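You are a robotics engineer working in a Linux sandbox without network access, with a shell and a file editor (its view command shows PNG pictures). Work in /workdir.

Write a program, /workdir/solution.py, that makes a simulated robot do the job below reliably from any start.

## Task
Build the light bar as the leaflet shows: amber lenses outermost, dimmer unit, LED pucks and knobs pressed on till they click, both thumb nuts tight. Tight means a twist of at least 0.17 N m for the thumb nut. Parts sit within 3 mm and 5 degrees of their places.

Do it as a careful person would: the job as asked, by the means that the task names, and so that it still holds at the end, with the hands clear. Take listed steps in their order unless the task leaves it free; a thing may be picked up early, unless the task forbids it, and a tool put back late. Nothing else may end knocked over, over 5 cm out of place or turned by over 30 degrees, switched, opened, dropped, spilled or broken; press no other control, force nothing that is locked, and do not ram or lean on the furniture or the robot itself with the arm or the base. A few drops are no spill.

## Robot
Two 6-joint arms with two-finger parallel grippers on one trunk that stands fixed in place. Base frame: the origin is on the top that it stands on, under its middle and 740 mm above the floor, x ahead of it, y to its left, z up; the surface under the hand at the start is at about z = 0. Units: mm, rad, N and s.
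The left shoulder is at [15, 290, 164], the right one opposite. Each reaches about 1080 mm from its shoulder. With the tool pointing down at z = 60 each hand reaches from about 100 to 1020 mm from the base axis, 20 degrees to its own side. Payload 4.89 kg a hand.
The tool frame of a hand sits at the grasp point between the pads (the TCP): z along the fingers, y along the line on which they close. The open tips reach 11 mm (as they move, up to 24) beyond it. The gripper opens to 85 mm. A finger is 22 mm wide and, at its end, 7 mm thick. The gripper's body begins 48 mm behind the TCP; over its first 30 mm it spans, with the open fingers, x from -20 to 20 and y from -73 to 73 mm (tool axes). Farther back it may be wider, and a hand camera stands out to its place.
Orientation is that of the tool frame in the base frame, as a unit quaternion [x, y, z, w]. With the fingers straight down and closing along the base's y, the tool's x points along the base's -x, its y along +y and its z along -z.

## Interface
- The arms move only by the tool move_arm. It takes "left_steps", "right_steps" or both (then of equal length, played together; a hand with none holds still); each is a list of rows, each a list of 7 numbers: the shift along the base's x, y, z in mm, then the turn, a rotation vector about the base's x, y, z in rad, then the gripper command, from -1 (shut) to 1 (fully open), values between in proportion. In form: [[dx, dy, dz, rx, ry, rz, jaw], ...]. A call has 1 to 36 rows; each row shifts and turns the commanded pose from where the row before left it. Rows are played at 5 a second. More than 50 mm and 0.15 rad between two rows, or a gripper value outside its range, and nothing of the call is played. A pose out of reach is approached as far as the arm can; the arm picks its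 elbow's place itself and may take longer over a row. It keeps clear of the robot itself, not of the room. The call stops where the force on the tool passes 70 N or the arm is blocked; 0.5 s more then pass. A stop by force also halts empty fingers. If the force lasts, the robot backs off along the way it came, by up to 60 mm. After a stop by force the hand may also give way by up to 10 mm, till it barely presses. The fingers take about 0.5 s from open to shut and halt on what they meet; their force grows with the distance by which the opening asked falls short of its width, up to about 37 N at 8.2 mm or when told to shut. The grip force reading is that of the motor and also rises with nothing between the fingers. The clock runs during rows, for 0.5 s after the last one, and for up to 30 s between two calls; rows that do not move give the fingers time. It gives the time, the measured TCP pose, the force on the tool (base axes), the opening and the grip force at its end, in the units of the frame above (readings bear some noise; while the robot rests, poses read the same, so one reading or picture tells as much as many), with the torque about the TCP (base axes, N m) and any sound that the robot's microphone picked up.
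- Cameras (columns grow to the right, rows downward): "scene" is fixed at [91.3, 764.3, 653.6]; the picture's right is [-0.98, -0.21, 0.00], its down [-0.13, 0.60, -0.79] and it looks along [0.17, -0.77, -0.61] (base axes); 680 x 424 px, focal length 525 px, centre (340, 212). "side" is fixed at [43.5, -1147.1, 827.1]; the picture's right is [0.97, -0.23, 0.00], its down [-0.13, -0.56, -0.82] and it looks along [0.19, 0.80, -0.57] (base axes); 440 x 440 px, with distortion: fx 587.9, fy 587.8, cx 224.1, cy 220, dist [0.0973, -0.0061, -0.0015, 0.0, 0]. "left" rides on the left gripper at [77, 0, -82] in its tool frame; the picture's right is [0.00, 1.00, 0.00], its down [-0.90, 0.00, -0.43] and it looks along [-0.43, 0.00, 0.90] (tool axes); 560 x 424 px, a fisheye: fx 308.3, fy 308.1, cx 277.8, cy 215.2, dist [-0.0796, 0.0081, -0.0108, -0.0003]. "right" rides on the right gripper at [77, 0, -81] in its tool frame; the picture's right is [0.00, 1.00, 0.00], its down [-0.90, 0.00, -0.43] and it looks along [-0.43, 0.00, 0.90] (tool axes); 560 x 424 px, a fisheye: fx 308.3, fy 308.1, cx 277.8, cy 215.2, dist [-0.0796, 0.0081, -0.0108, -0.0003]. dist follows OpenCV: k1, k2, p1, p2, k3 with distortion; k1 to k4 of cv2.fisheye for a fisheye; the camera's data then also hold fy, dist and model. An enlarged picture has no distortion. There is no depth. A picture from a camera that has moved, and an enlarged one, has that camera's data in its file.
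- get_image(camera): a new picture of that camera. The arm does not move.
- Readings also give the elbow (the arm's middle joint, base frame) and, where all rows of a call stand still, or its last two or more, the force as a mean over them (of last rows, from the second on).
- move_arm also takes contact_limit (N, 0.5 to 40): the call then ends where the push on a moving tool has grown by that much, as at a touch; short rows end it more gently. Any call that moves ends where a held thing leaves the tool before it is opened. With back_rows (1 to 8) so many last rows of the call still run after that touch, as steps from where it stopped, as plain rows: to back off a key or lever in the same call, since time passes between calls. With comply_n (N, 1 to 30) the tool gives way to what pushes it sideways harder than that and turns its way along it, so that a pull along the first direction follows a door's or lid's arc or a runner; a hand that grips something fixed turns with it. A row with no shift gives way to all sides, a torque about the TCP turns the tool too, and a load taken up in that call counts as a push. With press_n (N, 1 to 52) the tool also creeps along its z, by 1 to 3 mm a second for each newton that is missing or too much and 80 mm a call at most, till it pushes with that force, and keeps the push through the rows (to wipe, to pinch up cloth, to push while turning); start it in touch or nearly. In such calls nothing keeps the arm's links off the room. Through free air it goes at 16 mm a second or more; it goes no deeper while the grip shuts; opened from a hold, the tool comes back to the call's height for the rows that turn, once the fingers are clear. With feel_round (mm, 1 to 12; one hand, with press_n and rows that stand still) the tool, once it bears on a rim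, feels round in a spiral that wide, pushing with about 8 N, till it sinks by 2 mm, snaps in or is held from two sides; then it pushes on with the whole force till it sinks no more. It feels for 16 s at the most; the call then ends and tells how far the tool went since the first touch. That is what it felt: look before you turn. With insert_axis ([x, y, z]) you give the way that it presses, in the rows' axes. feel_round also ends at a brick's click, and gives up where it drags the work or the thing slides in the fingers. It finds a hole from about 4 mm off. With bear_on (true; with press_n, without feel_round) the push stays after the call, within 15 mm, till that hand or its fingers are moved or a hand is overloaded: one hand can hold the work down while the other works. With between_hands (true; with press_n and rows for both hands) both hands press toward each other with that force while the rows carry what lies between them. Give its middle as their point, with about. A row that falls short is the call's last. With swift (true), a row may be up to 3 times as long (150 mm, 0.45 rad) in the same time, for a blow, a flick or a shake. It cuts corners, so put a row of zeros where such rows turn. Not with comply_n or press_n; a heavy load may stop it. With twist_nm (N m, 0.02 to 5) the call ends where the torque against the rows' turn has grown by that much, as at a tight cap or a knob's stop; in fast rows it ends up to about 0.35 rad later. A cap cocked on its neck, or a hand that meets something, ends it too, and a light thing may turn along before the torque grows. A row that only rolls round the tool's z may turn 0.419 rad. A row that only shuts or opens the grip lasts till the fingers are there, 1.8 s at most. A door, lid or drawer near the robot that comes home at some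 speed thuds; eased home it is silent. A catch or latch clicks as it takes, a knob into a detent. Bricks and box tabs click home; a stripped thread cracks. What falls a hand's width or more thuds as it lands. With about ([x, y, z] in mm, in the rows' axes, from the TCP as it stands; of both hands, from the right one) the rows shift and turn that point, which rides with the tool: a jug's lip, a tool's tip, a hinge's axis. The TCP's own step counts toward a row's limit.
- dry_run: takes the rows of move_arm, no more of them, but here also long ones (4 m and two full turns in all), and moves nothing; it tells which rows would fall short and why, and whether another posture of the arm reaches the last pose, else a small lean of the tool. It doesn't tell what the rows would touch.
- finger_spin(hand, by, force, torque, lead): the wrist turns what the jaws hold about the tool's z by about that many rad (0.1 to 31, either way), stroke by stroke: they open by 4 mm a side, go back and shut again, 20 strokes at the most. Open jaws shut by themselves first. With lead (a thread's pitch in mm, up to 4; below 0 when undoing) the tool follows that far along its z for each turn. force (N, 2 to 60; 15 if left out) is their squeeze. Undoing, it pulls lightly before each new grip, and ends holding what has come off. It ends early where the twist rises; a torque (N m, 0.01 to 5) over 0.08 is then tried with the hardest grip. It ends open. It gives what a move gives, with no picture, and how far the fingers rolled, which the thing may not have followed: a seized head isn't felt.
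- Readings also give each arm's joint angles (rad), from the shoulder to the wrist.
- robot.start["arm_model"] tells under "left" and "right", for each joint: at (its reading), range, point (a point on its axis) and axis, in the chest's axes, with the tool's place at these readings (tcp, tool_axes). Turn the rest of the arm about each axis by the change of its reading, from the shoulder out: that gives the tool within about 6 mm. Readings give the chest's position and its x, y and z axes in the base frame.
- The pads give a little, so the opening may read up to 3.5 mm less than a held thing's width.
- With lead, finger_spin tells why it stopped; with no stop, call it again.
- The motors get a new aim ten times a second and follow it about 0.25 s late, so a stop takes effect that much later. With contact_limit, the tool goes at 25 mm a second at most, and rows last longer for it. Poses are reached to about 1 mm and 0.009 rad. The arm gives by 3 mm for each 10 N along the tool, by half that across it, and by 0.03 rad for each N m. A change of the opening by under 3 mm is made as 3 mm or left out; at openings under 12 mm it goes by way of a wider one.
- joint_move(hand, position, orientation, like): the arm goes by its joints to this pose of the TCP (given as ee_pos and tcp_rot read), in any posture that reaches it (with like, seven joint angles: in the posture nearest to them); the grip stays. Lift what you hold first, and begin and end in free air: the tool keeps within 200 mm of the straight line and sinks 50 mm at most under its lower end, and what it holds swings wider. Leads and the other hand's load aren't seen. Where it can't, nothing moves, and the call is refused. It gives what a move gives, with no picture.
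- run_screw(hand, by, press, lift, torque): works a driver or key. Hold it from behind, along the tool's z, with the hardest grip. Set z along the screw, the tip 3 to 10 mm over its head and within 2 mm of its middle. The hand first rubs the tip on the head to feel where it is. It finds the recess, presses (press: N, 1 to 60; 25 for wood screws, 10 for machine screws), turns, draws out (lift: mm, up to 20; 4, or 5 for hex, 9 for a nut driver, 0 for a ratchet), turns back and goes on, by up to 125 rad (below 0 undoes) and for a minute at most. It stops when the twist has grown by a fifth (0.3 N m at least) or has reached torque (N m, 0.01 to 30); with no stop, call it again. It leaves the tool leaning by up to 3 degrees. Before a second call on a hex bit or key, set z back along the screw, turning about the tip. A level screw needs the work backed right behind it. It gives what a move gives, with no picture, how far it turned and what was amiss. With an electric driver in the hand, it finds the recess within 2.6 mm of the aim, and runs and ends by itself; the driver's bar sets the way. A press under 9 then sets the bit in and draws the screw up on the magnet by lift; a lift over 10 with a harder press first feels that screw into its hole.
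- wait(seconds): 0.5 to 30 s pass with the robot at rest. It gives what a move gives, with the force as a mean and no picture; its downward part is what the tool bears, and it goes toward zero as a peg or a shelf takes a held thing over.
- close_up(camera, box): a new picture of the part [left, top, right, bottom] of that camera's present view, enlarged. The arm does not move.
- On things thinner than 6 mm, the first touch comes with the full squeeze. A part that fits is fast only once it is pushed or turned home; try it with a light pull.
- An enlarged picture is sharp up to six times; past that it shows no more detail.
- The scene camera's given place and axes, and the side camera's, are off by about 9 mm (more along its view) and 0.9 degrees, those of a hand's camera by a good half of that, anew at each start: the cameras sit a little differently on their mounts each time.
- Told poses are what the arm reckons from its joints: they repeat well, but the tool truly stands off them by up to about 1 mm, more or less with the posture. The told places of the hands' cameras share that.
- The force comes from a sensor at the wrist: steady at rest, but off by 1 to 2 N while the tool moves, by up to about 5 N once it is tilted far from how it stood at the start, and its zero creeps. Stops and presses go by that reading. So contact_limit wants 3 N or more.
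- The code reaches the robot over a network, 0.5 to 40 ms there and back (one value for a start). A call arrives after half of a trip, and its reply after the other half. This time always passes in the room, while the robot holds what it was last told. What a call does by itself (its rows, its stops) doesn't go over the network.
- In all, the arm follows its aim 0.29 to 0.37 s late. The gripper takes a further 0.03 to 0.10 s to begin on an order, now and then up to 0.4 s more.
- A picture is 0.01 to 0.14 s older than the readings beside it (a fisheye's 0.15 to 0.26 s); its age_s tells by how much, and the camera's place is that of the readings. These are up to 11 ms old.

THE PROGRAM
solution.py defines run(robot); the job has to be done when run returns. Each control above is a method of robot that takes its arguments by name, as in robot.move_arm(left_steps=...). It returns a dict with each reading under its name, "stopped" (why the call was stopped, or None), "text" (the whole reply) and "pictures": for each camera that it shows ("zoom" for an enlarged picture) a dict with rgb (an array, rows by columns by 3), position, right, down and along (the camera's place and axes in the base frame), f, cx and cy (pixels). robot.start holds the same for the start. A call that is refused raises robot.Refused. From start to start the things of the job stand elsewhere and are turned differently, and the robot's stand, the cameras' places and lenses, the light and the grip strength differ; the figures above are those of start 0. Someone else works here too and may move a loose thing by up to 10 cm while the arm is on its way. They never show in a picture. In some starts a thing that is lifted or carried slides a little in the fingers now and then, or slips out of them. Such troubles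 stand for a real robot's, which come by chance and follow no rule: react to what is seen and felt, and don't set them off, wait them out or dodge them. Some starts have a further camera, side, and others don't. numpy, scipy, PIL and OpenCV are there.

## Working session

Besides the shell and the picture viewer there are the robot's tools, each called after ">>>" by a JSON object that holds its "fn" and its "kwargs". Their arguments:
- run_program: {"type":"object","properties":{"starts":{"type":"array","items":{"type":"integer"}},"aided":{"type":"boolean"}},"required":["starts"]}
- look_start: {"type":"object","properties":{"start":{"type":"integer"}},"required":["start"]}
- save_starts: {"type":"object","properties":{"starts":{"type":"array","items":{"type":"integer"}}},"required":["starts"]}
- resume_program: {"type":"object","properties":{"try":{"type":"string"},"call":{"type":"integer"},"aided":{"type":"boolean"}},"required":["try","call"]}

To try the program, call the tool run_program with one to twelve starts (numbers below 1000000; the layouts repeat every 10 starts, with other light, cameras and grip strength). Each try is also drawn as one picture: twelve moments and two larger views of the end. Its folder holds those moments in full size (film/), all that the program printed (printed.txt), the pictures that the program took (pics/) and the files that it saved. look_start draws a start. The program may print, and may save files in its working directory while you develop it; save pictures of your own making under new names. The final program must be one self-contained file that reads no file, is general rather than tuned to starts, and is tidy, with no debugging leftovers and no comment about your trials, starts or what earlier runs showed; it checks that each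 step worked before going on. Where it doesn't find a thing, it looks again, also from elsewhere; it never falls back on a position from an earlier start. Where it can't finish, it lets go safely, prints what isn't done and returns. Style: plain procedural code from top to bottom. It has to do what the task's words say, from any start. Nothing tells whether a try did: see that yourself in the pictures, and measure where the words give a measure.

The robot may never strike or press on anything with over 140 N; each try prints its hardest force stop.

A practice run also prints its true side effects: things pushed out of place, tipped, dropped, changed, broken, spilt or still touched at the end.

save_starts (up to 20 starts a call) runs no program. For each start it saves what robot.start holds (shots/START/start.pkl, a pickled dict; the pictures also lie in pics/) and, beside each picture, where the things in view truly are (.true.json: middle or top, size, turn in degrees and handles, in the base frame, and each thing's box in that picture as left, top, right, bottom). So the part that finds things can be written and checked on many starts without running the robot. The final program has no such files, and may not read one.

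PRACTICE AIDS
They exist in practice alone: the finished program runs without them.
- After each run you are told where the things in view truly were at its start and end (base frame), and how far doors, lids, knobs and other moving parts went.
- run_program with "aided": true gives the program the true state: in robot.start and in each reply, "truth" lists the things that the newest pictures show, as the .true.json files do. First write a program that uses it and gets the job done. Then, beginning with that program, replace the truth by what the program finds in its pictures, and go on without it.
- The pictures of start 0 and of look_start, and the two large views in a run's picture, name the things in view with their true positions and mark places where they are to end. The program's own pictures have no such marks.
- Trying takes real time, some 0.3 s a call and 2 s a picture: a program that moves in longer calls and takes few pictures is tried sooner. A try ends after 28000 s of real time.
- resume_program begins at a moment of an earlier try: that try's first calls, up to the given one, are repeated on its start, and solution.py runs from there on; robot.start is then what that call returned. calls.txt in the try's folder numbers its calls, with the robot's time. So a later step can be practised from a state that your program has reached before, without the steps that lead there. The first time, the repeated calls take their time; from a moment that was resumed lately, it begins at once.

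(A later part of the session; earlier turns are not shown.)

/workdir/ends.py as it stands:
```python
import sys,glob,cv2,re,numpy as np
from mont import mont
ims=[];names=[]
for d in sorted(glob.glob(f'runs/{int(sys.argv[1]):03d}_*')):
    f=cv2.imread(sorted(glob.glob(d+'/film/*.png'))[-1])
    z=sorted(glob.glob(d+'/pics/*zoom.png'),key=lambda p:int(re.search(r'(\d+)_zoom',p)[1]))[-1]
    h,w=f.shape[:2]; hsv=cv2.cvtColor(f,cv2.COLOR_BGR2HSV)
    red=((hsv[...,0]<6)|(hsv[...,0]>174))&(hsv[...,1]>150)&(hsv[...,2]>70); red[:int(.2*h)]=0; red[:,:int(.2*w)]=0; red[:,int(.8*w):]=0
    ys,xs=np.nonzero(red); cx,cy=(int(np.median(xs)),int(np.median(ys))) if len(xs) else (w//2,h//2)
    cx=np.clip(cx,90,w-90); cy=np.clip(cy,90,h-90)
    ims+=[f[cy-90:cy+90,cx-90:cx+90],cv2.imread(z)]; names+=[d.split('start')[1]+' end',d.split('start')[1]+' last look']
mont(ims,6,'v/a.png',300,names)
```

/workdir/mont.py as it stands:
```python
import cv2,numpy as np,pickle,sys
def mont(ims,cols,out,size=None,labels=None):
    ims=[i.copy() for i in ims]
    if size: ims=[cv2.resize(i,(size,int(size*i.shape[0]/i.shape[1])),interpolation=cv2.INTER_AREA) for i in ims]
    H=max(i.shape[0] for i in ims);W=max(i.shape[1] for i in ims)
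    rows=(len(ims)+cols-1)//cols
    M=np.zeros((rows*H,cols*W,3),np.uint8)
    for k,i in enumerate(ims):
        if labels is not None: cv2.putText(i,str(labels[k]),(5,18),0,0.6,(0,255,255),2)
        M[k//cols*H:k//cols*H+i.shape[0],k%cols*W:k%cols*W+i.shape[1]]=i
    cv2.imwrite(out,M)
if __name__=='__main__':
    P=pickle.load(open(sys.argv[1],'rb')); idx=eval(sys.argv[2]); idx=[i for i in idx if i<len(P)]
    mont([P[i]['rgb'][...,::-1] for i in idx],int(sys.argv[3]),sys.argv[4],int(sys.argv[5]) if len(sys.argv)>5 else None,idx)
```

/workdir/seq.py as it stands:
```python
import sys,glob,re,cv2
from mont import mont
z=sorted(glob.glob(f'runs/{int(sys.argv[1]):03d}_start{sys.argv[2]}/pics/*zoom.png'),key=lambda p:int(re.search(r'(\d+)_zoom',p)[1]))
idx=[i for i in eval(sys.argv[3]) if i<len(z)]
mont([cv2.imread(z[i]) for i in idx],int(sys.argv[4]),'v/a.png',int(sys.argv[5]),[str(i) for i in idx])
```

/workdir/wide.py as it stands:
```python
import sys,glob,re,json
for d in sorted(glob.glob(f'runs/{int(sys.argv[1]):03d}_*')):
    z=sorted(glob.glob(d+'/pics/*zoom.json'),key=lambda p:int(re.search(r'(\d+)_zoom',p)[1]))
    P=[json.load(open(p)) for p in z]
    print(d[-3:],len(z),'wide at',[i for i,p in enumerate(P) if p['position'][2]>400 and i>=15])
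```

>>> {"fn": "run_program", "kwargs": {"starts": [140,141,142,143,144,145,146,147,148,149,154,157]}}

```text
start 140: the program ran to its end; ended at 1389 s after 746 calls; force stops 0; side effects: none; picture: runs/034_start140/film.png
truly, at the start (base frame, mm): heat sink middle [225.0, -32.0, 40.0], turned -97.0 degrees; reflector cup middle [286.0, 355.0, 21.0], turned -85.0 degrees; amber lens middle [226.0, -285.0, 13.0], turned -97.0 degrees; reflector cup middle [358.0, 363.0, 21.0], turned -85.0 degrees; opal lens middle [287.0, -368.0, 13.0], turned -97.0 degrees; reflector cup middle [362.0, 291.0, 21.0], turned -85.0 degrees; opal lens middle [214.0, -357.0, 13.0], turned -97.0 degrees; reflector cup middle [371.0, 219.0, 21.0], turned -85.0 degrees; amber lens middle [298.0, -293.0, 13.0], turned -97.0 degrees; light bar cover middle [354.0, -39.0, 23.0], turned -77.0 degrees; spacer sleeve middle [205.0, -432.0, 25.0], turned -97.0 degrees; spacer sleeve middle [264.0, -440.0, 25.0], turned -97.0 degrees; dimmer unit middle [211.0, 345.0, 32.0], turned -82.0 degrees; led puck middle [215.0, 267.0, 10.0], turned -85.0 degrees; led puck middle [224.0, 204.0, 10.0], turned -85.0 degrees; led puck middle [292.0, 207.0, 10.0], turned -85.0 degrees
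truly, at the end (base frame, mm): heat sink middle [224.0, -32.0, 40.0], turned -98.0 degrees; reflector cup middle [232.0, 23.0, 41.0], turned -139.0 degrees; amber lens middle [211.0, -135.0, 61.0], turned -74.0 degrees; reflector cup middle [211.0, -136.0, 41.0], turned -138.0 degrees; opal lens middle [231.0, 23.0, 61.0], turned -44.0 degrees; reflector cup middle [217.0, -88.0, 41.0], turned -124.0 degrees; opal lens middle [217.0, -88.0, 61.0], turned -29.0 degrees; reflector cup middle [238.0, 70.0, 41.0], turned -124.0 degrees; amber lens middle [238.0, 70.0, 61.0], turned -61.0 degrees; light bar cover middle [224.0, -33.0, 47.0], turned -98.0 degrees; spacer sleeve middle [243.0, 108.0, 45.0], turned -30.0 degrees; spacer sleeve middle [206.0, -172.0, 45.0], turned -30.0 degrees; dimmer unit middle [224.0, -32.0, 52.0], turned -98.0 degrees; led puck middle [238.0, 71.0, 30.0], turned -108.0 degrees; led puck middle [217.0, -88.0, 30.0], turned -123.0 degrees; led puck middle [231.0, 23.0, 30.0], turned -137.0 degrees
The light bar is built.

start 141: the program ran to its end; ended at 1704 s after 1066 calls; force stops 0; side effects: none; picture: runs/034_start141/film.png
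truly, at the start (base frame, mm): heat sink middle [197.0, 114.0, 40.0], turned -96.0 degrees; reflector cup middle [359.0, 510.0, 21.0], turned -89.0 degrees; amber lens middle [184.0, -138.0, 13.0], turned -101.0 degrees; reflector cup middle [431.0, 513.0, 21.0], turned -89.0 degrees; opal lens middle [241.0, -224.0, 13.0], turned -101.0 degrees; reflector cup middle [431.0, 441.0, 21.0], turned -89.0 degrees; opal lens middle [168.0, -208.0, 13.0], turned -101.0 degrees; reflector cup middle [435.0, 368.0, 21.0], turned -89.0 degrees; amber lens middle [256.0, -150.0, 13.0], turned -101.0 degrees; light bar cover middle [382.0, 133.0, 23.0], turned -95.0 degrees; spacer sleeve middle [154.0, -283.0, 25.0], turned -101.0 degrees; spacer sleeve middle [213.0, -294.0, 25.0], turned -101.0 degrees; dimmer unit middle [284.0, 505.0, 32.0], turned -86.0 degrees; led puck middle [283.0, 426.0, 10.0], turned -89.0 degrees; led puck middle [288.0, 363.0, 10.0], turned -89.0 degrees; led puck middle [356.0, 362.0, 10.0], turned -89.0 degrees
truly, at the end (base frame, mm): heat sink middle [195.0, 116.0, 40.0], turned -95.0 degrees; reflector cup middle [200.0, 172.0, 41.0], turned -170.0 degrees; amber lens middle [185.0, 13.0, 61.0], turned -91.0 degrees; reflector cup middle [186.0, 13.0, 41.0], turned -170.0 degrees; opal lens middle [190.0, 61.0, 61.0], turned -77.0 degrees; reflector cup middle [204.0, 220.0, 41.0], turned -139.0 degrees; opal lens middle [200.0, 171.0, 61.0], turned -77.0 degrees; reflector cup middle [190.0, 61.0, 41.0], turned -155.0 degrees; amber lens middle [204.0, 219.0, 61.0], turned 135.0 degrees; light bar cover middle [194.0, 116.0, 47.0], turned -95.0 degrees; spacer sleeve middle [183.0, -24.0, 45.0], turned -91.0 degrees; spacer sleeve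 middle [208.0, 257.0, 45.0], turned 180.0 degrees; dimmer unit middle [195.0, 116.0, 52.0], turned -95.0 degrees; led puck middle [186.0, 13.0, 30.0], turned -155.0 degrees; led puck middle [190.0, 61.0, 30.0], turned -139.0 degrees; led puck middle [200.0, 172.0, 30.0], turned -154.0 degrees
The light bar is built.

start 142: the program ran to its end; ended at 1455 s after 802 calls; force stops 0; side effects: none; picture: runs/034_start142/film.png
truly, at the start (base frame, mm): heat sink middle [187.0, -82.0, 40.0], turned 88.0 degrees; reflector cup middle [261.0, 344.0, 21.0], turned -82.0 degrees; amber lens middle [291.0, -327.0, 13.0], turned -109.0 degrees; reflector cup middle [332.0, 357.0, 21.0], turned -82.0 degrees; opal lens middle [336.0, -421.0, 13.0], turned -109.0 degrees; reflector cup middle [341.0, 285.0, 21.0], turned -82.0 degrees; opal lens middle [266.0, -395.0, 13.0], turned -109.0 degrees; reflector cup middle [354.0, 214.0, 21.0], turned -82.0 degrees; amber lens middle [361.0, -349.0, 13.0], turned -109.0 degrees; light bar cover middle [356.0, -71.0, 23.0], turned 70.0 degrees; spacer sleeve middle [242.0, -467.0, 25.0], turned -109.0 degrees; spacer sleeve middle [299.0, -486.0, 25.0], turned -109.0 degrees; dimmer unit middle [187.0, 329.0, 32.0], turned -79.0 degrees; led puck middle [196.0, 252.0, 10.0], turned -82.0 degrees; led puck middle [209.0, 189.0, 10.0], turned -82.0 degrees; led puck middle [277.0, 197.0, 10.0], turned -82.0 degrees
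truly, at the end (base frame, mm): heat sink middle [186.0, -84.0, 40.0], turned 88.0 degrees; reflector cup middle [189.0, -28.0, 41.0], turned -143.0 degrees; amber lens middle [183.0, -188.0, 61.0], turned -141.0 degrees; reflector cup middle [184.0, -139.0, 41.0], turned -143.0 degrees; opal lens middle [190.0, -28.0, 61.0], turned -36.0 degrees; reflector cup middle [182.0, -188.0, 41.0], turned -99.0 degrees; opal lens middle [185.0, -139.0, 61.0], turned -36.0 degrees; reflector cup middle [191.0, 20.0, 41.0], turned -129.0 degrees; amber lens middle [191.0, 20.0, 61.0], turned -51.0 degrees; light bar cover middle [185.0, -84.0, 47.0], turned 88.0 degrees; spacer sleeve middle [180.0, -225.0, 45.0], turned -23.0 degrees; spacer sleeve middle [192.0, 57.0, 45.0], turned -24.0 degrees; dimmer unit middle [186.0, -84.0, 52.0], turned -92.0 degrees; led puck middle [184.0, -140.0, 30.0], turned -99.0 degrees; led puck middle [188.0, -28.0, 30.0], turned -99.0 degrees; led puck middle [190.0, 20.0, 30.0], turned -103.0 degrees
The light bar is built.

start 143: the program ran to its end; ended at 1439 s after 850 calls; force stops 0; side effects: none; picture: runs/034_start143/film.png
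truly, at the start (base frame, mm): heat sink middle [251.0, -71.0, 40.0], turned -96.0 degrees; reflector cup middle [266.0, 348.0, 21.0], turned -93.0 degrees; amber lens middle [219.0, -342.0, 13.0], turned -97.0 degrees; reflector cup middle [338.0, 347.0, 21.0], turned -93.0 degrees; opal lens middle [281.0, -424.0, 13.0], turned -97.0 degrees; reflector cup middle [332.0, 275.0, 21.0], turned -93.0 degrees; opal lens middle [208.0, -413.0, 13.0], turned -97.0 degrees; reflector cup middle [332.0, 202.0, 21.0], turned -93.0 degrees; amber lens middle [291.0, -349.0, 13.0], turned -97.0 degrees; light bar cover middle [387.0, -102.0, 23.0], turned -96.0 degrees; spacer sleeve middle [199.0, -489.0, 25.0], turned -97.0 degrees; spacer sleeve middle [258.0, -496.0, 25.0], turned -97.0 degrees; dimmer unit middle [190.0, 348.0, 32.0], turned -90.0 degrees; led puck middle [184.0, 270.0, 10.0], turned -93.0 degrees; led puck middle [185.0, 206.0, 10.0], turned -93.0 degrees; led puck middle [253.0, 201.0, 10.0], turned -93.0 degrees
truly, at the end (base frame, mm): heat sink middle [249.0, -71.0, 40.0], turned -96.0 degrees; reflector cup middle [244.0, -127.0, 41.0], turned -144.0 degrees; amber lens middle [260.0, 31.0, 61.0], turned -62.0 degrees; reflector cup middle [255.0, -16.0, 41.0], turned -144.0 degrees; opal lens middle [244.0, -126.0, 61.0], turned -43.0 degrees; reflector cup middle [238.0, -175.0, 41.0], turned -128.0 degrees; opal lens middle [255.0, -16.0, 61.0], turned -28.0 degrees; reflector cup middle [260.0, 32.0, 41.0], turned -113.0 degrees; amber lens middle [238.0, -175.0, 61.0], turned -58.0 degrees; light bar cover middle [249.0, -71.0, 47.0], turned -96.0 degrees; spacer sleeve middle [264.0, 69.0, 45.0], turned 3.0 degrees; spacer sleeve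 middle [234.0, -211.0, 45.0], turned -15.0 degrees; dimmer unit middle [249.0, -71.0, 52.0], turned -96.0 degrees; led puck middle [260.0, 32.0, 30.0], turned -113.0 degrees; led puck middle [238.0, -175.0, 30.0], turned -118.0 degrees; led puck middle [255.0, -16.0, 30.0], turned -129.0 degrees
The light bar is built.

start 144: the program ran to its end; ended at 1473 s after 769 calls; force stops 0; side effects: none; picture: runs/034_start144/film.png
truly, at the start (base frame, mm): heat sink middle [229.0, 11.0, 40.0], turned -89.0 degrees; reflector cup middle [278.0, 410.0, 21.0], turned -90.0 degrees; amber lens middle [223.0, -301.0, 13.0], turned -64.0 degrees; reflector cup middle [350.0, 412.0, 21.0], turned -90.0 degrees; opal lens middle [321.0, -335.0, 13.0], turned -64.0 degrees; reflector cup middle [347.0, 340.0, 21.0], turned -90.0 degrees; opal lens middle [253.0, -366.0, 13.0], turned -64.0 degrees; reflector cup middle [350.0, 267.0, 21.0], turned -90.0 degrees; amber lens middle [288.0, -266.0, 13.0], turned -64.0 degrees; light bar cover middle [356.0, 5.0, 23.0], turned -86.0 degrees; spacer sleeve middle [287.0, -434.0, 25.0], turned -64.0 degrees; spacer sleeve middle [341.0, -408.0, 25.0], turned -64.0 degrees; dimmer unit middle [202.0, 407.0, 32.0], turned -87.0 degrees; led puck middle [199.0, 329.0, 10.0], turned -90.0 degrees; led puck middle [203.0, 265.0, 10.0], turned -90.0 degrees; led puck middle [271.0, 262.0, 10.0], turned -90.0 degrees
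truly, at the end (base frame, mm): heat sink middle [223.0, 9.0, 40.0], turned -91.0 degrees; reflector cup middle [223.0, -47.0, 41.0], turned -166.0 degrees; amber lens middle [226.0, 113.0, 61.0], turned -19.0 degrees; reflector cup middle [221.0, -95.0, 41.0], turned -167.0 degrees; opal lens middle [223.0, -46.0, 61.0], turned -20.0 degrees; reflector cup middle [226.0, 113.0, 41.0], turned -136.0 degrees; opal lens middle [225.0, 64.0, 61.0], turned -5.0 degrees; reflector cup middle [225.0, 64.0, 41.0], turned -121.0 degrees; amber lens middle [222.0, -94.0, 61.0], turned -35.0 degrees; light bar cover middle [223.0, 8.0, 47.0], turned -91.0 degrees; spacer sleeve middle [221.0, -133.0, 45.0], turned 11.0 degrees; dimmer unit middle [223.0, 9.0, 52.0], turned -91.0 degrees; led puck middle [226.0, 113.0, 30.0], turned -121.0 degrees; led puck middle [222.0, -47.0, 30.0], turned -136.0 degrees; led puck middle [221.0, -95.0, 30.0], turned -137.0 degrees; led puck middle [225.0, 65.0, 30.0], turned -151.0 degrees
The light bar is built.

start 145: the program ran to its end; ended at 1352 s after 757 calls; force stops 0; side effects: none; picture: runs/034_start145/film.png
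truly, at the start (base frame, mm): heat sink middle [272.0, 18.0, 40.0], turned -90.0 degrees; reflector cup middle [345.0, 435.0, 21.0], turned -100.0 degrees; amber lens middle [195.0, -278.0, 13.0], turned -87.0 degrees; reflector cup middle [416.0, 424.0, 21.0], turned -100.0 degrees; opal lens middle [271.0, -348.0, 13.0], turned -87.0 degrees; reflector cup middle [401.0, 354.0, 21.0], turned -100.0 degrees; opal lens middle [197.0, -350.0, 13.0], turned -87.0 degrees; reflector cup middle [391.0, 281.0, 21.0], turned -100.0 degrees; amber lens middle [268.0, -272.0, 13.0], turned -87.0 degrees; light bar cover middle [412.0, 6.0, 23.0], turned -113.0 degrees; spacer sleeve middle [201.0, -426.0, 25.0], turned -87.0 degrees; spacer sleeve middle [261.0, -423.0, 25.0], turned -87.0 degrees; dimmer unit middle [269.0, 444.0, 32.0], turned -97.0 degrees; led puck middle [253.0, 368.0, 10.0], turned -100.0 degrees; led puck middle [246.0, 304.0, 10.0], turned -100.0 degrees; led puck middle [313.0, 290.0, 10.0], turned -100.0 degrees
truly, at the end (base frame, mm): heat sink middle [271.0, 18.0, 40.0], turned -90.0 degrees; reflector cup middle [272.0, -86.0, 41.0], turned -160.0 degrees; amber lens middle [272.0, 121.0, 61.0], turned -73.0 degrees; reflector cup middle [272.0, 122.0, 41.0], turned -153.0 degrees; opal lens middle [271.0, -39.0, 61.0], turned -46.0 degrees; reflector cup middle [272.0, 74.0, 41.0], turned -145.0 degrees; opal lens middle [272.0, 74.0, 61.0], turned -52.0 degrees; reflector cup middle [271.0, -39.0, 41.0], turned -145.0 degrees; amber lens middle [272.0, -86.0, 61.0], turned -57.0 degrees; light bar cover middle [271.0, 17.0, 47.0], turned -90.0 degrees; spacer sleeve middle [271.0, 159.0, 45.0], turned -13.0 degrees; spacer sleeve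 middle [271.0, -124.0, 45.0], turned -13.0 degrees; dimmer unit middle [271.0, 18.0, 52.0], turned -90.0 degrees; led puck middle [271.0, 122.0, 30.0], turned -145.0 degrees; led puck middle [271.0, -38.0, 30.0], turned -131.0 degrees; led puck middle [271.0, -86.0, 30.0], turned -130.0 degrees
The light bar is built.

start 146: the program ran to its end; ended at 1364 s after 680 calls; force stops 0; side effects: none; picture: runs/034_start146/film.png
truly, at the start (base frame, mm): heat sink middle [235.0, -92.0, 40.0], turned -88.0 degrees; reflector cup middle [240.0, 300.0, 21.0], turned -89.0 degrees; amber lens middle [254.0, -344.0, 13.0], turned -84.0 degrees; reflector cup middle [312.0, 303.0, 21.0], turned -89.0 degrees; opal lens middle [333.0, -411.0, 13.0], turned -84.0 degrees; reflector cup middle [311.0, 231.0, 21.0], turned -89.0 degrees; opal lens middle [259.0, -416.0, 13.0], turned -84.0 degrees; reflector cup middle [315.0, 158.0, 21.0], turned -89.0 degrees; amber lens middle [327.0, -335.0, 13.0], turned -84.0 degrees; light bar cover middle [392.0, -77.0, 23.0], turned -81.0 degrees; spacer sleeve middle [266.0, -492.0, 25.0], turned -84.0 degrees; spacer sleeve middle [326.0, -486.0, 25.0], turned -84.0 degrees; dimmer unit middle [164.0, 296.0, 32.0], turned -86.0 degrees; led puck middle [163.0, 218.0, 10.0], turned -89.0 degrees; led puck middle [168.0, 154.0, 10.0], turned -89.0 degrees; led puck middle [236.0, 152.0, 10.0], turned -89.0 degrees
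truly, at the end (base frame, mm): heat sink middle [235.0, -92.0, 40.0], turned -88.0 degrees; reflector cup middle [233.0, -37.0, 41.0], turned -132.0 degrees; amber lens middle [240.0, -196.0, 61.0], turned -52.0 degrees; reflector cup middle [230.0, 11.0, 41.0], turned -132.0 degrees; opal lens middle [238.0, -148.0, 61.0], turned -22.0 degrees; reflector cup middle [239.0, -196.0, 41.0], turned -131.0 degrees; opal lens middle [233.0, -37.0, 61.0], turned -22.0 degrees; reflector cup middle [237.0, -148.0, 41.0], turned -108.0 degrees; amber lens middle [230.0, 11.0, 61.0], turned -38.0 degrees; light bar cover middle [235.0, -93.0, 47.0], turned -88.0 degrees; spacer sleeve middle [241.0, -233.0, 45.0], turned 8.0 degrees; spacer sleeve middle [229.0, 48.0, 45.0], turned 9.0 degrees; dimmer unit middle [235.0, -92.0, 52.0], turned -88.0 degrees; led puck middle [232.0, -36.0, 30.0], turned -87.0 degrees; led puck middle [239.0, -196.0, 30.0], turned -100.0 degrees; led puck middle [230.0, 12.0, 30.0], turned -101.0 degrees
The light bar is built.

start 147: the program ran to its end; ended at 1555 s after 885 calls; force stops 0; side effects: none; picture: runs/034_start147/film.png
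truly, at the start (base frame, mm): heat sink middle [255.0, 12.0, 40.0], turned -89.0 degrees; reflector cup middle [277.0, 445.0, 21.0], turned -66.0 degrees; amber lens middle [259.0, -229.0, 13.0], turned -101.0 degrees; reflector cup middle [341.0, 477.0, 21.0], turned -66.0 degrees; opal lens middle [315.0, -316.0, 13.0], turned -101.0 degrees; reflector cup middle [369.0, 410.0, 21.0], turned -66.0 degrees; opal lens middle [243.0, -300.0, 13.0], turned -101.0 degrees; reflector cup middle [402.0, 345.0, 21.0], turned -66.0 degrees; amber lens middle [331.0, -242.0, 13.0], turned -101.0 degrees; light bar cover middle [429.0, 10.0, 23.0], turned 100.0 degrees; spacer sleeve middle [228.0, -374.0, 25.0], turned -101.0 degrees; spacer sleeve middle [286.0, -386.0, 25.0], turned -101.0 degrees; dimmer unit middle [209.0, 411.0, 32.0], turned -63.0 degrees; led puck middle [239.0, 339.0, 10.0], turned -66.0 degrees; led puck middle [269.0, 282.0, 10.0], turned -66.0 degrees; led puck middle [332.0, 308.0, 10.0], turned -66.0 degrees
truly, at the end (base frame, mm): heat sink middle [254.0, 10.0, 40.0], turned -89.0 degrees; reflector cup middle [256.0, -94.0, 41.0], turned -139.0 degrees; amber lens middle [253.0, 115.0, 61.0], turned -55.0 degrees; reflector cup middle [253.0, 66.0, 41.0], turned -139.0 degrees; opal lens middle [253.0, 66.0, 61.0], turned -54.0 degrees; reflector cup middle [252.0, 114.0, 41.0], turned -124.0 degrees; opal lens middle [255.0, -45.0, 61.0], turned -70.0 degrees; reflector cup middle [254.0, -45.0, 41.0], turned -131.0 degrees; amber lens middle [256.0, -94.0, 61.0], turned -70.0 degrees; light bar cover middle [254.0, 10.0, 47.0], turned 91.0 degrees; spacer sleeve middle [257.0, -131.0, 45.0], turned -40.0 degrees; spacer sleeve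 middle [251.0, 151.0, 45.0], turned -40.0 degrees; dimmer unit middle [254.0, 10.0, 52.0], turned -89.0 degrees; led puck middle [252.0, 66.0, 30.0], turned -109.0 degrees; led puck middle [255.0, -94.0, 30.0], turned -110.0 degrees; led puck middle [255.0, -46.0, 30.0], turned -123.0 degrees
The dimmer unit slipped out of the fingers.
The thumb nut slipped out of the fingers.
The thumb nut slipped out of the fingers.
The light bar is built.

start 148: the program ran to its end; ended at 1460 s after 718 calls; force stops 0; side effects: none; picture: runs/034_start148/film.png
truly, at the start (base frame, mm): heat sink middle [181.0, -70.0, 40.0], turned 117.0 degrees; reflector cup middle [330.0, 360.0, 21.0], turned -102.0 degrees; amber lens middle [253.0, -302.0, 13.0], turned -92.0 degrees; reflector cup middle [401.0, 347.0, 21.0], turned -102.0 degrees; opal lens middle [323.0, -378.0, 13.0], turned -92.0 degrees; reflector cup middle [384.0, 277.0, 21.0], turned -102.0 degrees; opal lens middle [249.0, -374.0, 13.0], turned -92.0 degrees; reflector cup middle [371.0, 205.0, 21.0], turned -102.0 degrees; amber lens middle [326.0, -302.0, 13.0], turned -92.0 degrees; light bar cover middle [392.0, -32.0, 23.0], turned -93.0 degrees; spacer sleeve middle [246.0, -450.0, 25.0], turned -92.0 degrees; spacer sleeve middle [306.0, -452.0, 25.0], turned -92.0 degrees; dimmer unit middle [255.0, 372.0, 32.0], turned -99.0 degrees; led puck middle [236.0, 296.0, 10.0], turned -102.0 degrees; led puck middle [227.0, 233.0, 10.0], turned -102.0 degrees; led puck middle [293.0, 217.0, 10.0], turned -102.0 degrees
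truly, at the end (base frame, mm): heat sink middle [200.0, -57.0, 40.0], turned 95.0 degrees; reflector cup middle [195.0, -2.0, 41.0], turned -158.0 degrees; amber lens middle [191.0, 46.0, 61.0], turned -42.0 degrees; reflector cup middle [210.0, -161.0, 41.0], turned -157.0 degrees; opal lens middle [195.0, -1.0, 61.0], turned -42.0 degrees; reflector cup middle [191.0, 46.0, 41.0], turned -141.0 degrees; opal lens middle [206.0, -112.0, 61.0], turned -42.0 degrees; reflector cup middle [206.0, -113.0, 41.0], turned -142.0 degrees; amber lens middle [210.0, -160.0, 61.0], turned -56.0 degrees; light bar cover middle [200.0, -57.0, 47.0], turned -85.0 degrees; spacer sleeve middle [213.0, -198.0, 45.0], turned 3.0 degrees; spacer sleeve middle [187.0, 83.0, 45.0], turned 3.0 degrees; dimmer unit middle [200.0, -57.0, 52.0], turned 95.0 degrees; led puck middle [195.0, -2.0, 30.0], turned -142.0 degrees; led puck middle [205.0, -113.0, 30.0], turned -127.0 degrees; led puck middle [210.0, -161.0, 30.0], turned -119.0 degrees
The light bar is built.

start 149: the program ran to its end; ended at 1842 s after 938 calls; force stops 0; side effects: none; picture: runs/034_start149/film.png
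truly, at the start (base frame, mm): heat sink middle [227.0, 21.0, 40.0], turned -95.0 degrees; reflector cup middle [280.0, 434.0, 21.0], turned -87.0 degrees; amber lens middle [236.0, -255.0, 13.0], turned -105.0 degrees; reflector cup middle [352.0, 440.0, 21.0], turned -87.0 degrees; opal lens middle [287.0, -345.0, 13.0], turned -105.0 degrees; reflector cup middle [354.0, 368.0, 21.0], turned -87.0 degrees; opal lens middle [216.0, -324.0, 13.0], turned -105.0 degrees; reflector cup middle [361.0, 295.0, 21.0], turned -87.0 degrees; amber lens middle [308.0, -272.0, 13.0], turned -105.0 degrees; light bar cover middle [364.0, 49.0, 23.0], turned -100.0 degrees; spacer sleeve middle [197.0, -398.0, 25.0], turned -105.0 degrees; spacer sleeve middle [255.0, -413.0, 25.0], turned -105.0 degrees; dimmer unit middle [205.0, 425.0, 32.0], turned -84.0 degrees; led puck middle [207.0, 347.0, 10.0], turned -87.0 degrees; led puck middle [215.0, 284.0, 10.0], turned -87.0 degrees; led puck middle [283.0, 286.0, 10.0], turned -87.0 degrees
truly, at the end (base frame, mm): heat sink middle [226.0, 20.0, 40.0], turned -95.0 degrees; reflector cup middle [217.0, -83.0, 41.0], turned -152.0 degrees; amber lens middle [236.0, 124.0, 61.0], turned -80.0 degrees; reflector cup middle [222.0, -36.0, 41.0], turned -152.0 degrees; opal lens middle [232.0, 76.0, 61.0], turned -50.0 degrees; reflector cup middle [232.0, 76.0, 41.0], turned -136.0 degrees; opal lens middle [222.0, -36.0, 61.0], turned -65.0 degrees; reflector cup middle [236.0, 124.0, 41.0], turned -136.0 degrees; amber lens middle [217.0, -83.0, 61.0], turned -65.0 degrees; light bar cover middle [227.0, 19.0, 47.0], turned -95.0 degrees; spacer sleeve middle [214.0, -120.0, 45.0], turned -35.0 degrees; dimmer unit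 middle [226.0, 20.0, 52.0], turned -95.0 degrees; led puck middle [231.0, 76.0, 30.0], turned 29.0 degrees; led puck middle [221.0, -36.0, 30.0], turned -107.0 degrees; led puck middle [217.0, -84.0, 30.0], turned -121.0 degrees; led puck middle [236.0, 124.0, 30.0], turned -136.0 degrees
The light bar is built.

start 154: the program ran to its end; ended at 1400 s after 771 calls; force stops 0; side effects: none; picture: runs/034_start154/film.png
truly, at the start (base frame, mm): heat sink middle [229.0, 11.0, 40.0], turned -89.0 degrees; reflector cup middle [278.0, 410.0, 21.0], turned -90.0 degrees; amber lens middle [223.0, -301.0, 13.0], turned -64.0 degrees; reflector cup middle [350.0, 412.0, 21.0], turned -90.0 degrees; opal lens middle [321.0, -335.0, 13.0], turned -64.0 degrees; reflector cup middle [348.0, 340.0, 21.0], turned -90.0 degrees; opal lens middle [253.0, -366.0, 13.0], turned -64.0 degrees; reflector cup middle [350.0, 267.0, 21.0], turned -90.0 degrees; amber lens middle [288.0, -267.0, 13.0], turned -64.0 degrees; light bar cover middle [356.0, 5.0, 23.0], turned -86.0 degrees; spacer sleeve middle [287.0, -434.0, 25.0], turned -64.0 degrees; spacer sleeve middle [341.0, -408.0, 25.0], turned -64.0 degrees; dimmer unit middle [202.0, 406.0, 32.0], turned -87.0 degrees; led puck middle [199.0, 328.0, 10.0], turned -90.0 degrees; led puck middle [203.0, 264.0, 10.0], turned -90.0 degrees; led puck middle [271.0, 262.0, 10.0], turned -90.0 degrees
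truly, at the end (base frame, mm): heat sink middle [227.0, 10.0, 40.0], turned -91.0 degrees; reflector cup middle [226.0, -46.0, 41.0], turned -166.0 degrees; amber lens middle [228.0, 114.0, 61.0], turned -20.0 degrees; reflector cup middle [226.0, -94.0, 41.0], turned -166.0 degrees; opal lens middle [226.0, -45.0, 61.0], turned -20.0 degrees; reflector cup middle [227.0, 66.0, 41.0], turned -137.0 degrees; opal lens middle [227.0, 65.0, 61.0], turned -5.0 degrees; reflector cup middle [228.0, 114.0, 41.0], turned -121.0 degrees; amber lens middle [226.0, -94.0, 61.0], turned -34.0 degrees; light bar cover middle [226.0, 10.0, 47.0], turned -91.0 degrees; spacer sleeve middle [228.0, 151.0, 45.0], turned 12.0 degrees; spacer sleeve middle [225.0, -131.0, 45.0], turned 11.0 degrees; dimmer unit middle [227.0, 10.0, 52.0], turned -90.0 degrees; led puck middle [228.0, 114.0, 30.0], turned -121.0 degrees; led puck middle [226.0, -46.0, 30.0], turned -122.0 degrees; led puck middle [225.0, -94.0, 30.0], turned -136.0 degrees
The light bar is built.

start 157: the program ran to its end; ended at 1428 s after 773 calls; force stops 0; side effects: none; picture: runs/034_start157/film.png
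truly, at the start (base frame, mm): heat sink middle [255.0, 12.0, 40.0], turned -89.0 degrees; reflector cup middle [277.0, 445.0, 21.0], turned -66.0 degrees; amber lens middle [259.0, -229.0, 13.0], turned -101.0 degrees; reflector cup middle [342.0, 477.0, 21.0], turned -66.0 degrees; opal lens middle [315.0, -316.0, 13.0], turned -101.0 degrees; reflector cup middle [369.0, 410.0, 21.0], turned -66.0 degrees; opal lens middle [243.0, -300.0, 13.0], turned -101.0 degrees; reflector cup middle [402.0, 345.0, 21.0], turned -66.0 degrees; amber lens middle [331.0, -242.0, 13.0], turned -101.0 degrees; light bar cover middle [429.0, 10.0, 23.0], turned 100.0 degrees; spacer sleeve middle [227.0, -374.0, 25.0], turned -101.0 degrees; spacer sleeve middle [286.0, -386.0, 25.0], turned -101.0 degrees; dimmer unit middle [209.0, 411.0, 32.0], turned -63.0 degrees; led puck middle [239.0, 339.0, 10.0], turned -66.0 degrees; led puck middle [269.0, 282.0, 10.0], turned -66.0 degrees; led puck middle [332.0, 308.0, 10.0], turned -66.0 degrees
truly, at the end (base frame, mm): heat sink middle [255.0, 12.0, 40.0], turned -89.0 degrees; reflector cup middle [258.0, -92.0, 41.0], turned -139.0 degrees; amber lens middle [253.0, 116.0, 61.0], turned -55.0 degrees; reflector cup middle [257.0, -44.0, 41.0], turned -154.0 degrees; opal lens middle [255.0, 68.0, 61.0], turned -55.0 degrees; reflector cup middle [253.0, 116.0, 41.0], turned -124.0 degrees; opal lens middle [257.0, -44.0, 61.0], turned -69.0 degrees; reflector cup middle [254.0, 68.0, 41.0], turned -109.0 degrees; amber lens middle [258.0, -92.0, 61.0], turned -69.0 degrees; light bar cover middle [255.0, 11.0, 47.0], turned 91.0 degrees; spacer sleeve middle [252.0, 153.0, 45.0], turned -39.0 degrees; spacer sleeve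 middle [258.0, -129.0, 45.0], turned -40.0 degrees; dimmer unit middle [255.0, 12.0, 52.0], turned -89.0 degrees; led puck middle [254.0, 68.0, 30.0], turned -145.0 degrees; led puck middle [256.0, -44.0, 30.0], turned -109.0 degrees; led puck middle [257.0, -92.0, 30.0], turned -124.0 degrees
The light bar is built.
```

```bash
cd /workdir && python3 wide.py 34; python3 ends.py 34; cp v/a.png v/ends.png; for s in 144 149 147 141; do ls runs/034_start$s/pics/*zoom.png | wc -l; done; python3 seq.py 34 144 "range(66,90)" 8 225; cp v/a.png v/b.png; python3 seq.py 34 149 "range(68,108)" 10 180
```

```text
140 95 wide at []
141 107 wide at []
142 95 wide at []
143 100 wide at [32, 33, 34, 35]
144 95 wide at []
145 95 wide at []
146 95 wide at []
147 118 wide at [18, 19, 20, 21, 91, 92, 93, 94, 102, 103, 104, 105]
148 101 wide at [33, 34, 35, 36]
149 120 wide at [20, 21, 22, 23]
154 97 wide at []
157 100 wide at [24, 25, 26, 27]
95
120
118
107
```

View /workdir/v/b.png

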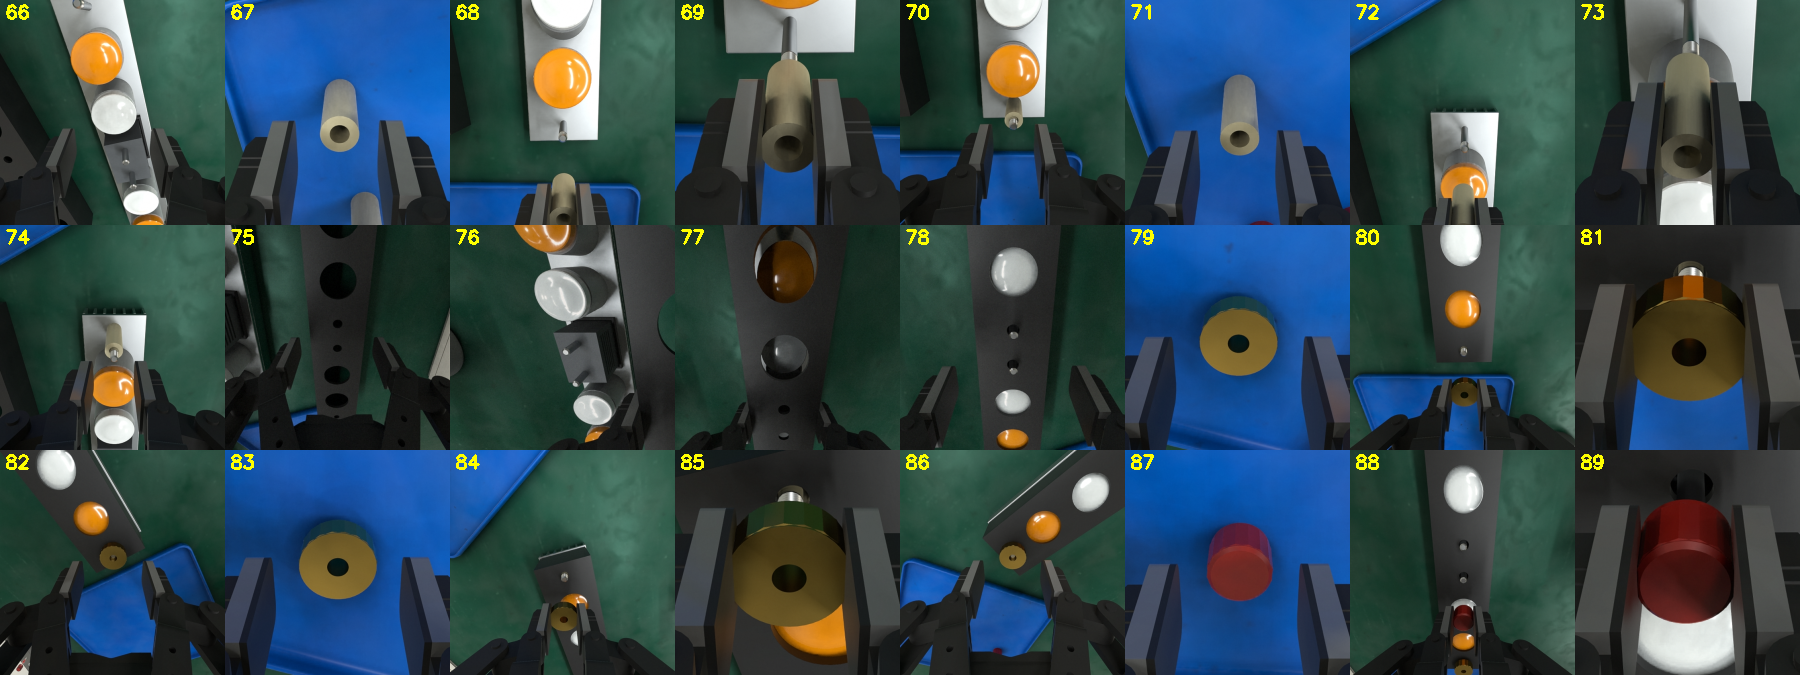

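View /workdir/v/a.png

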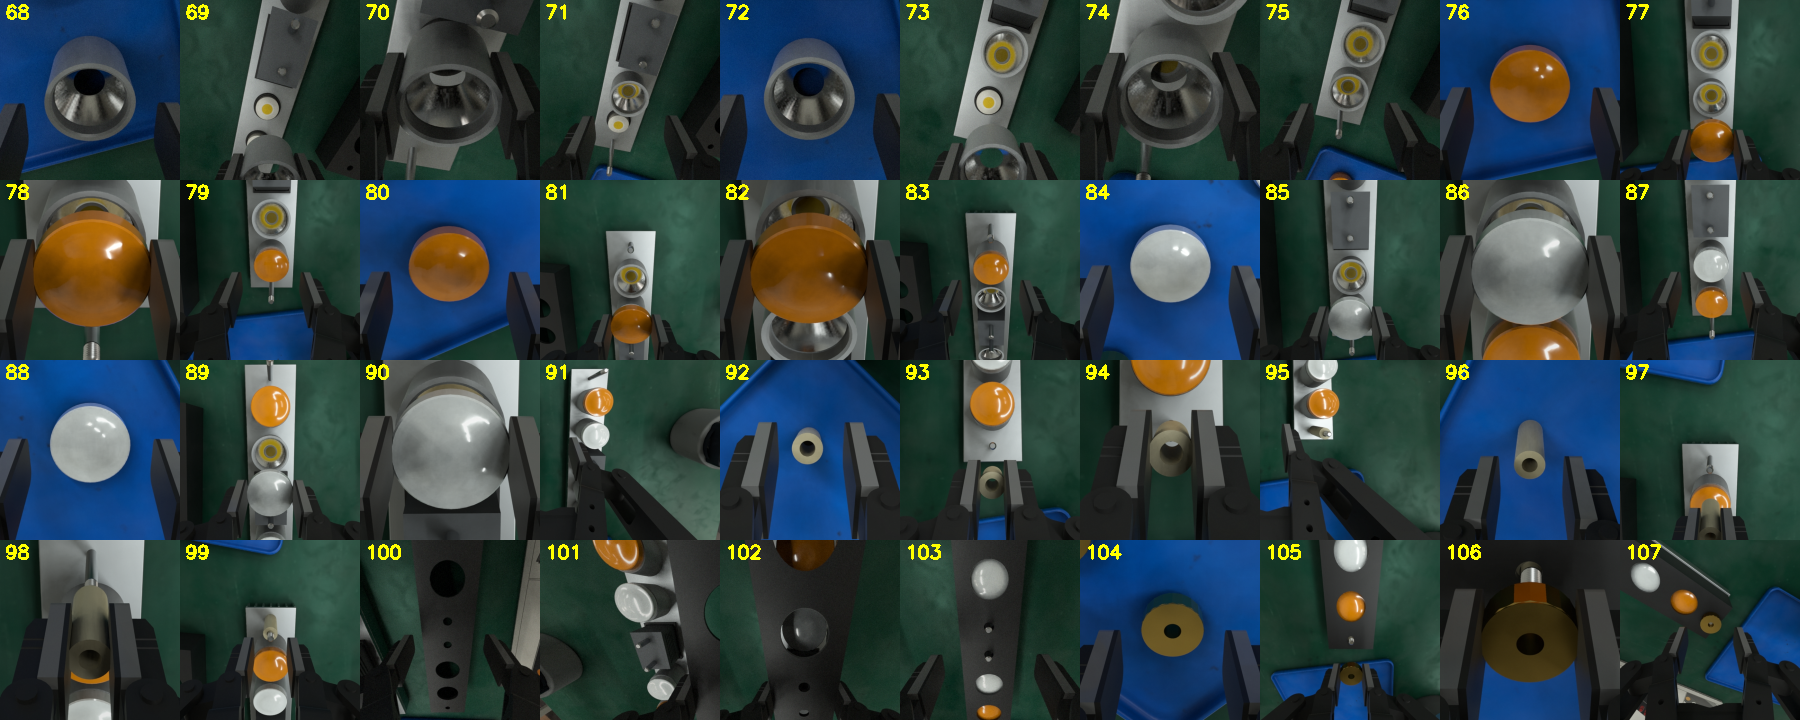

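View /workdir/v/ends.png

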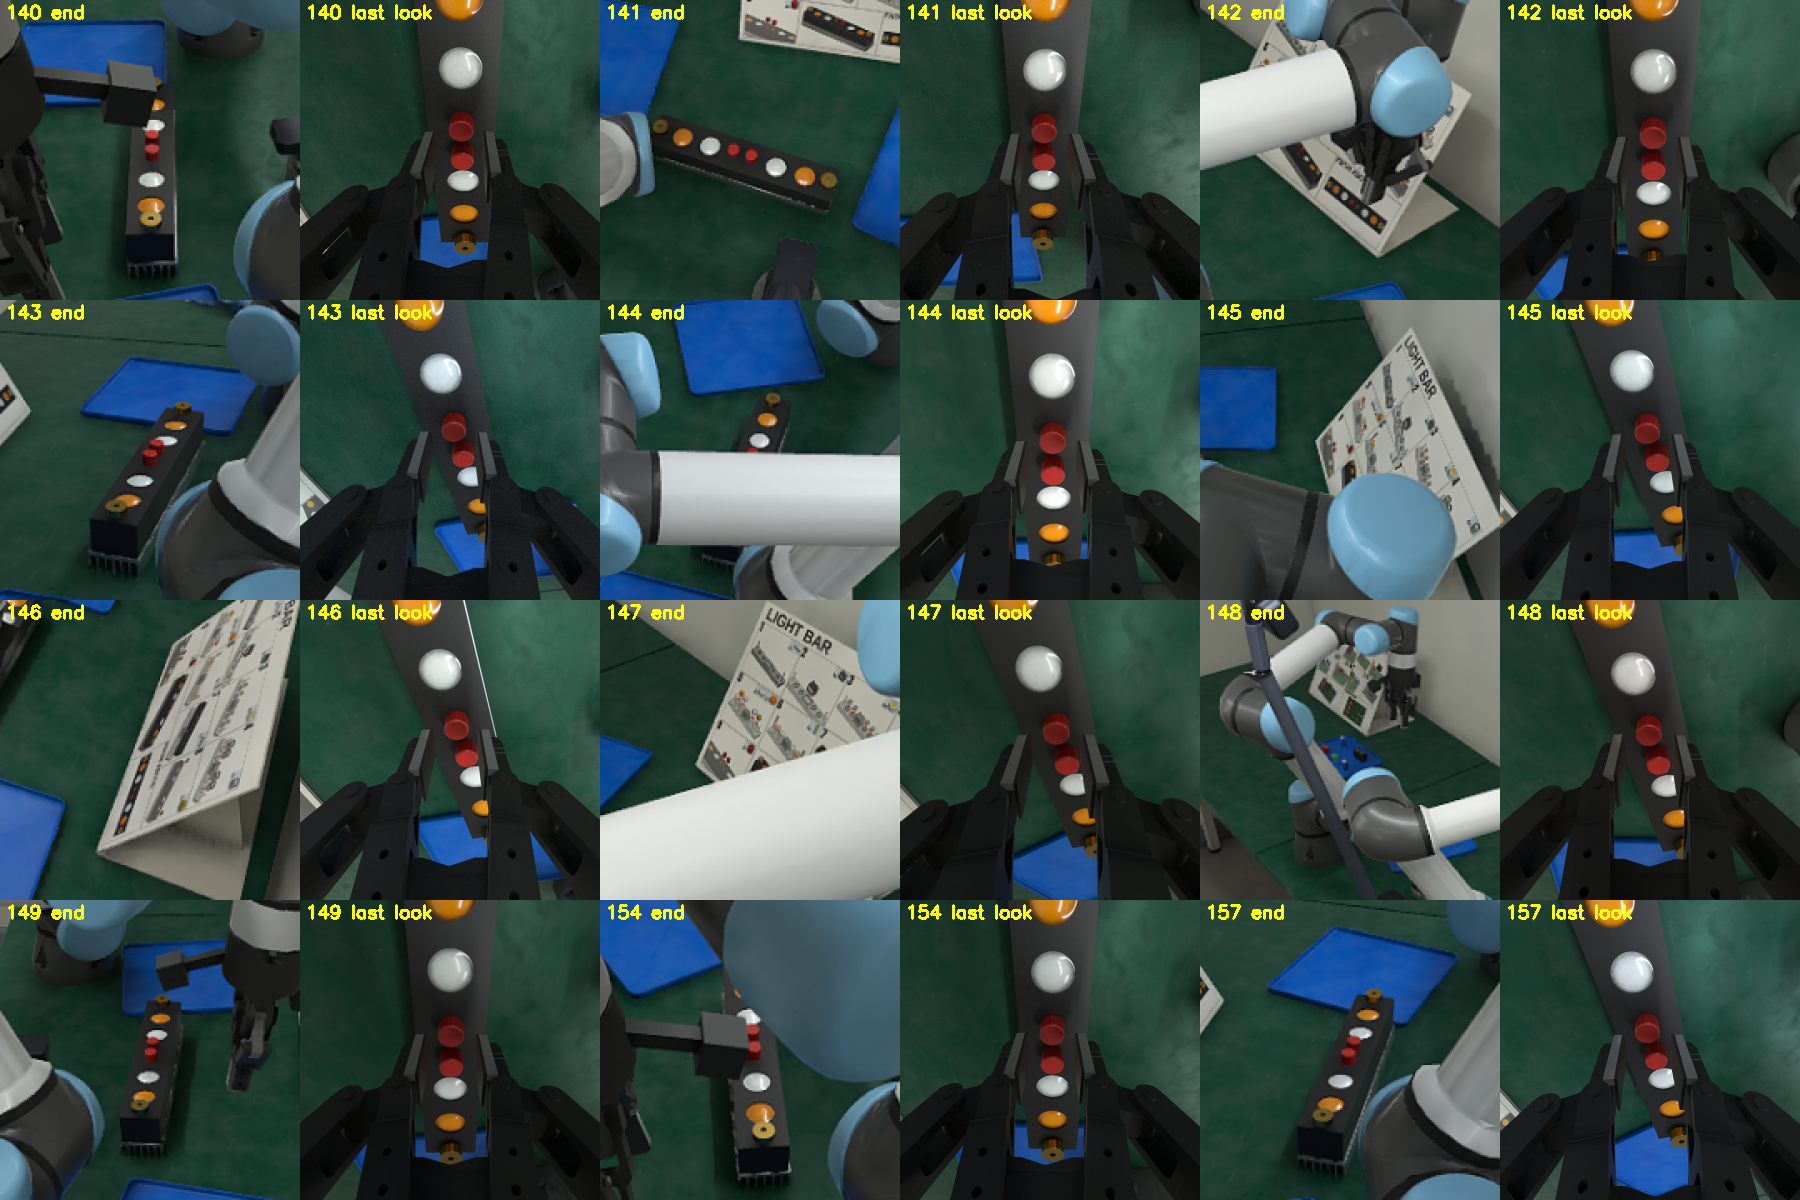

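```bash
cd /workdir && python3 seq.py 34 149 "range(15,65)" 10 180; cp v/a.png v/b.png; python3 seq.py 34 147 "list(range(15,27))+list(range(88,116))" 10 180; cp v/a.png v/c.png; python3 seq.py 34 141 "range(48,98)" 10 180
```

```text
(no output)
```

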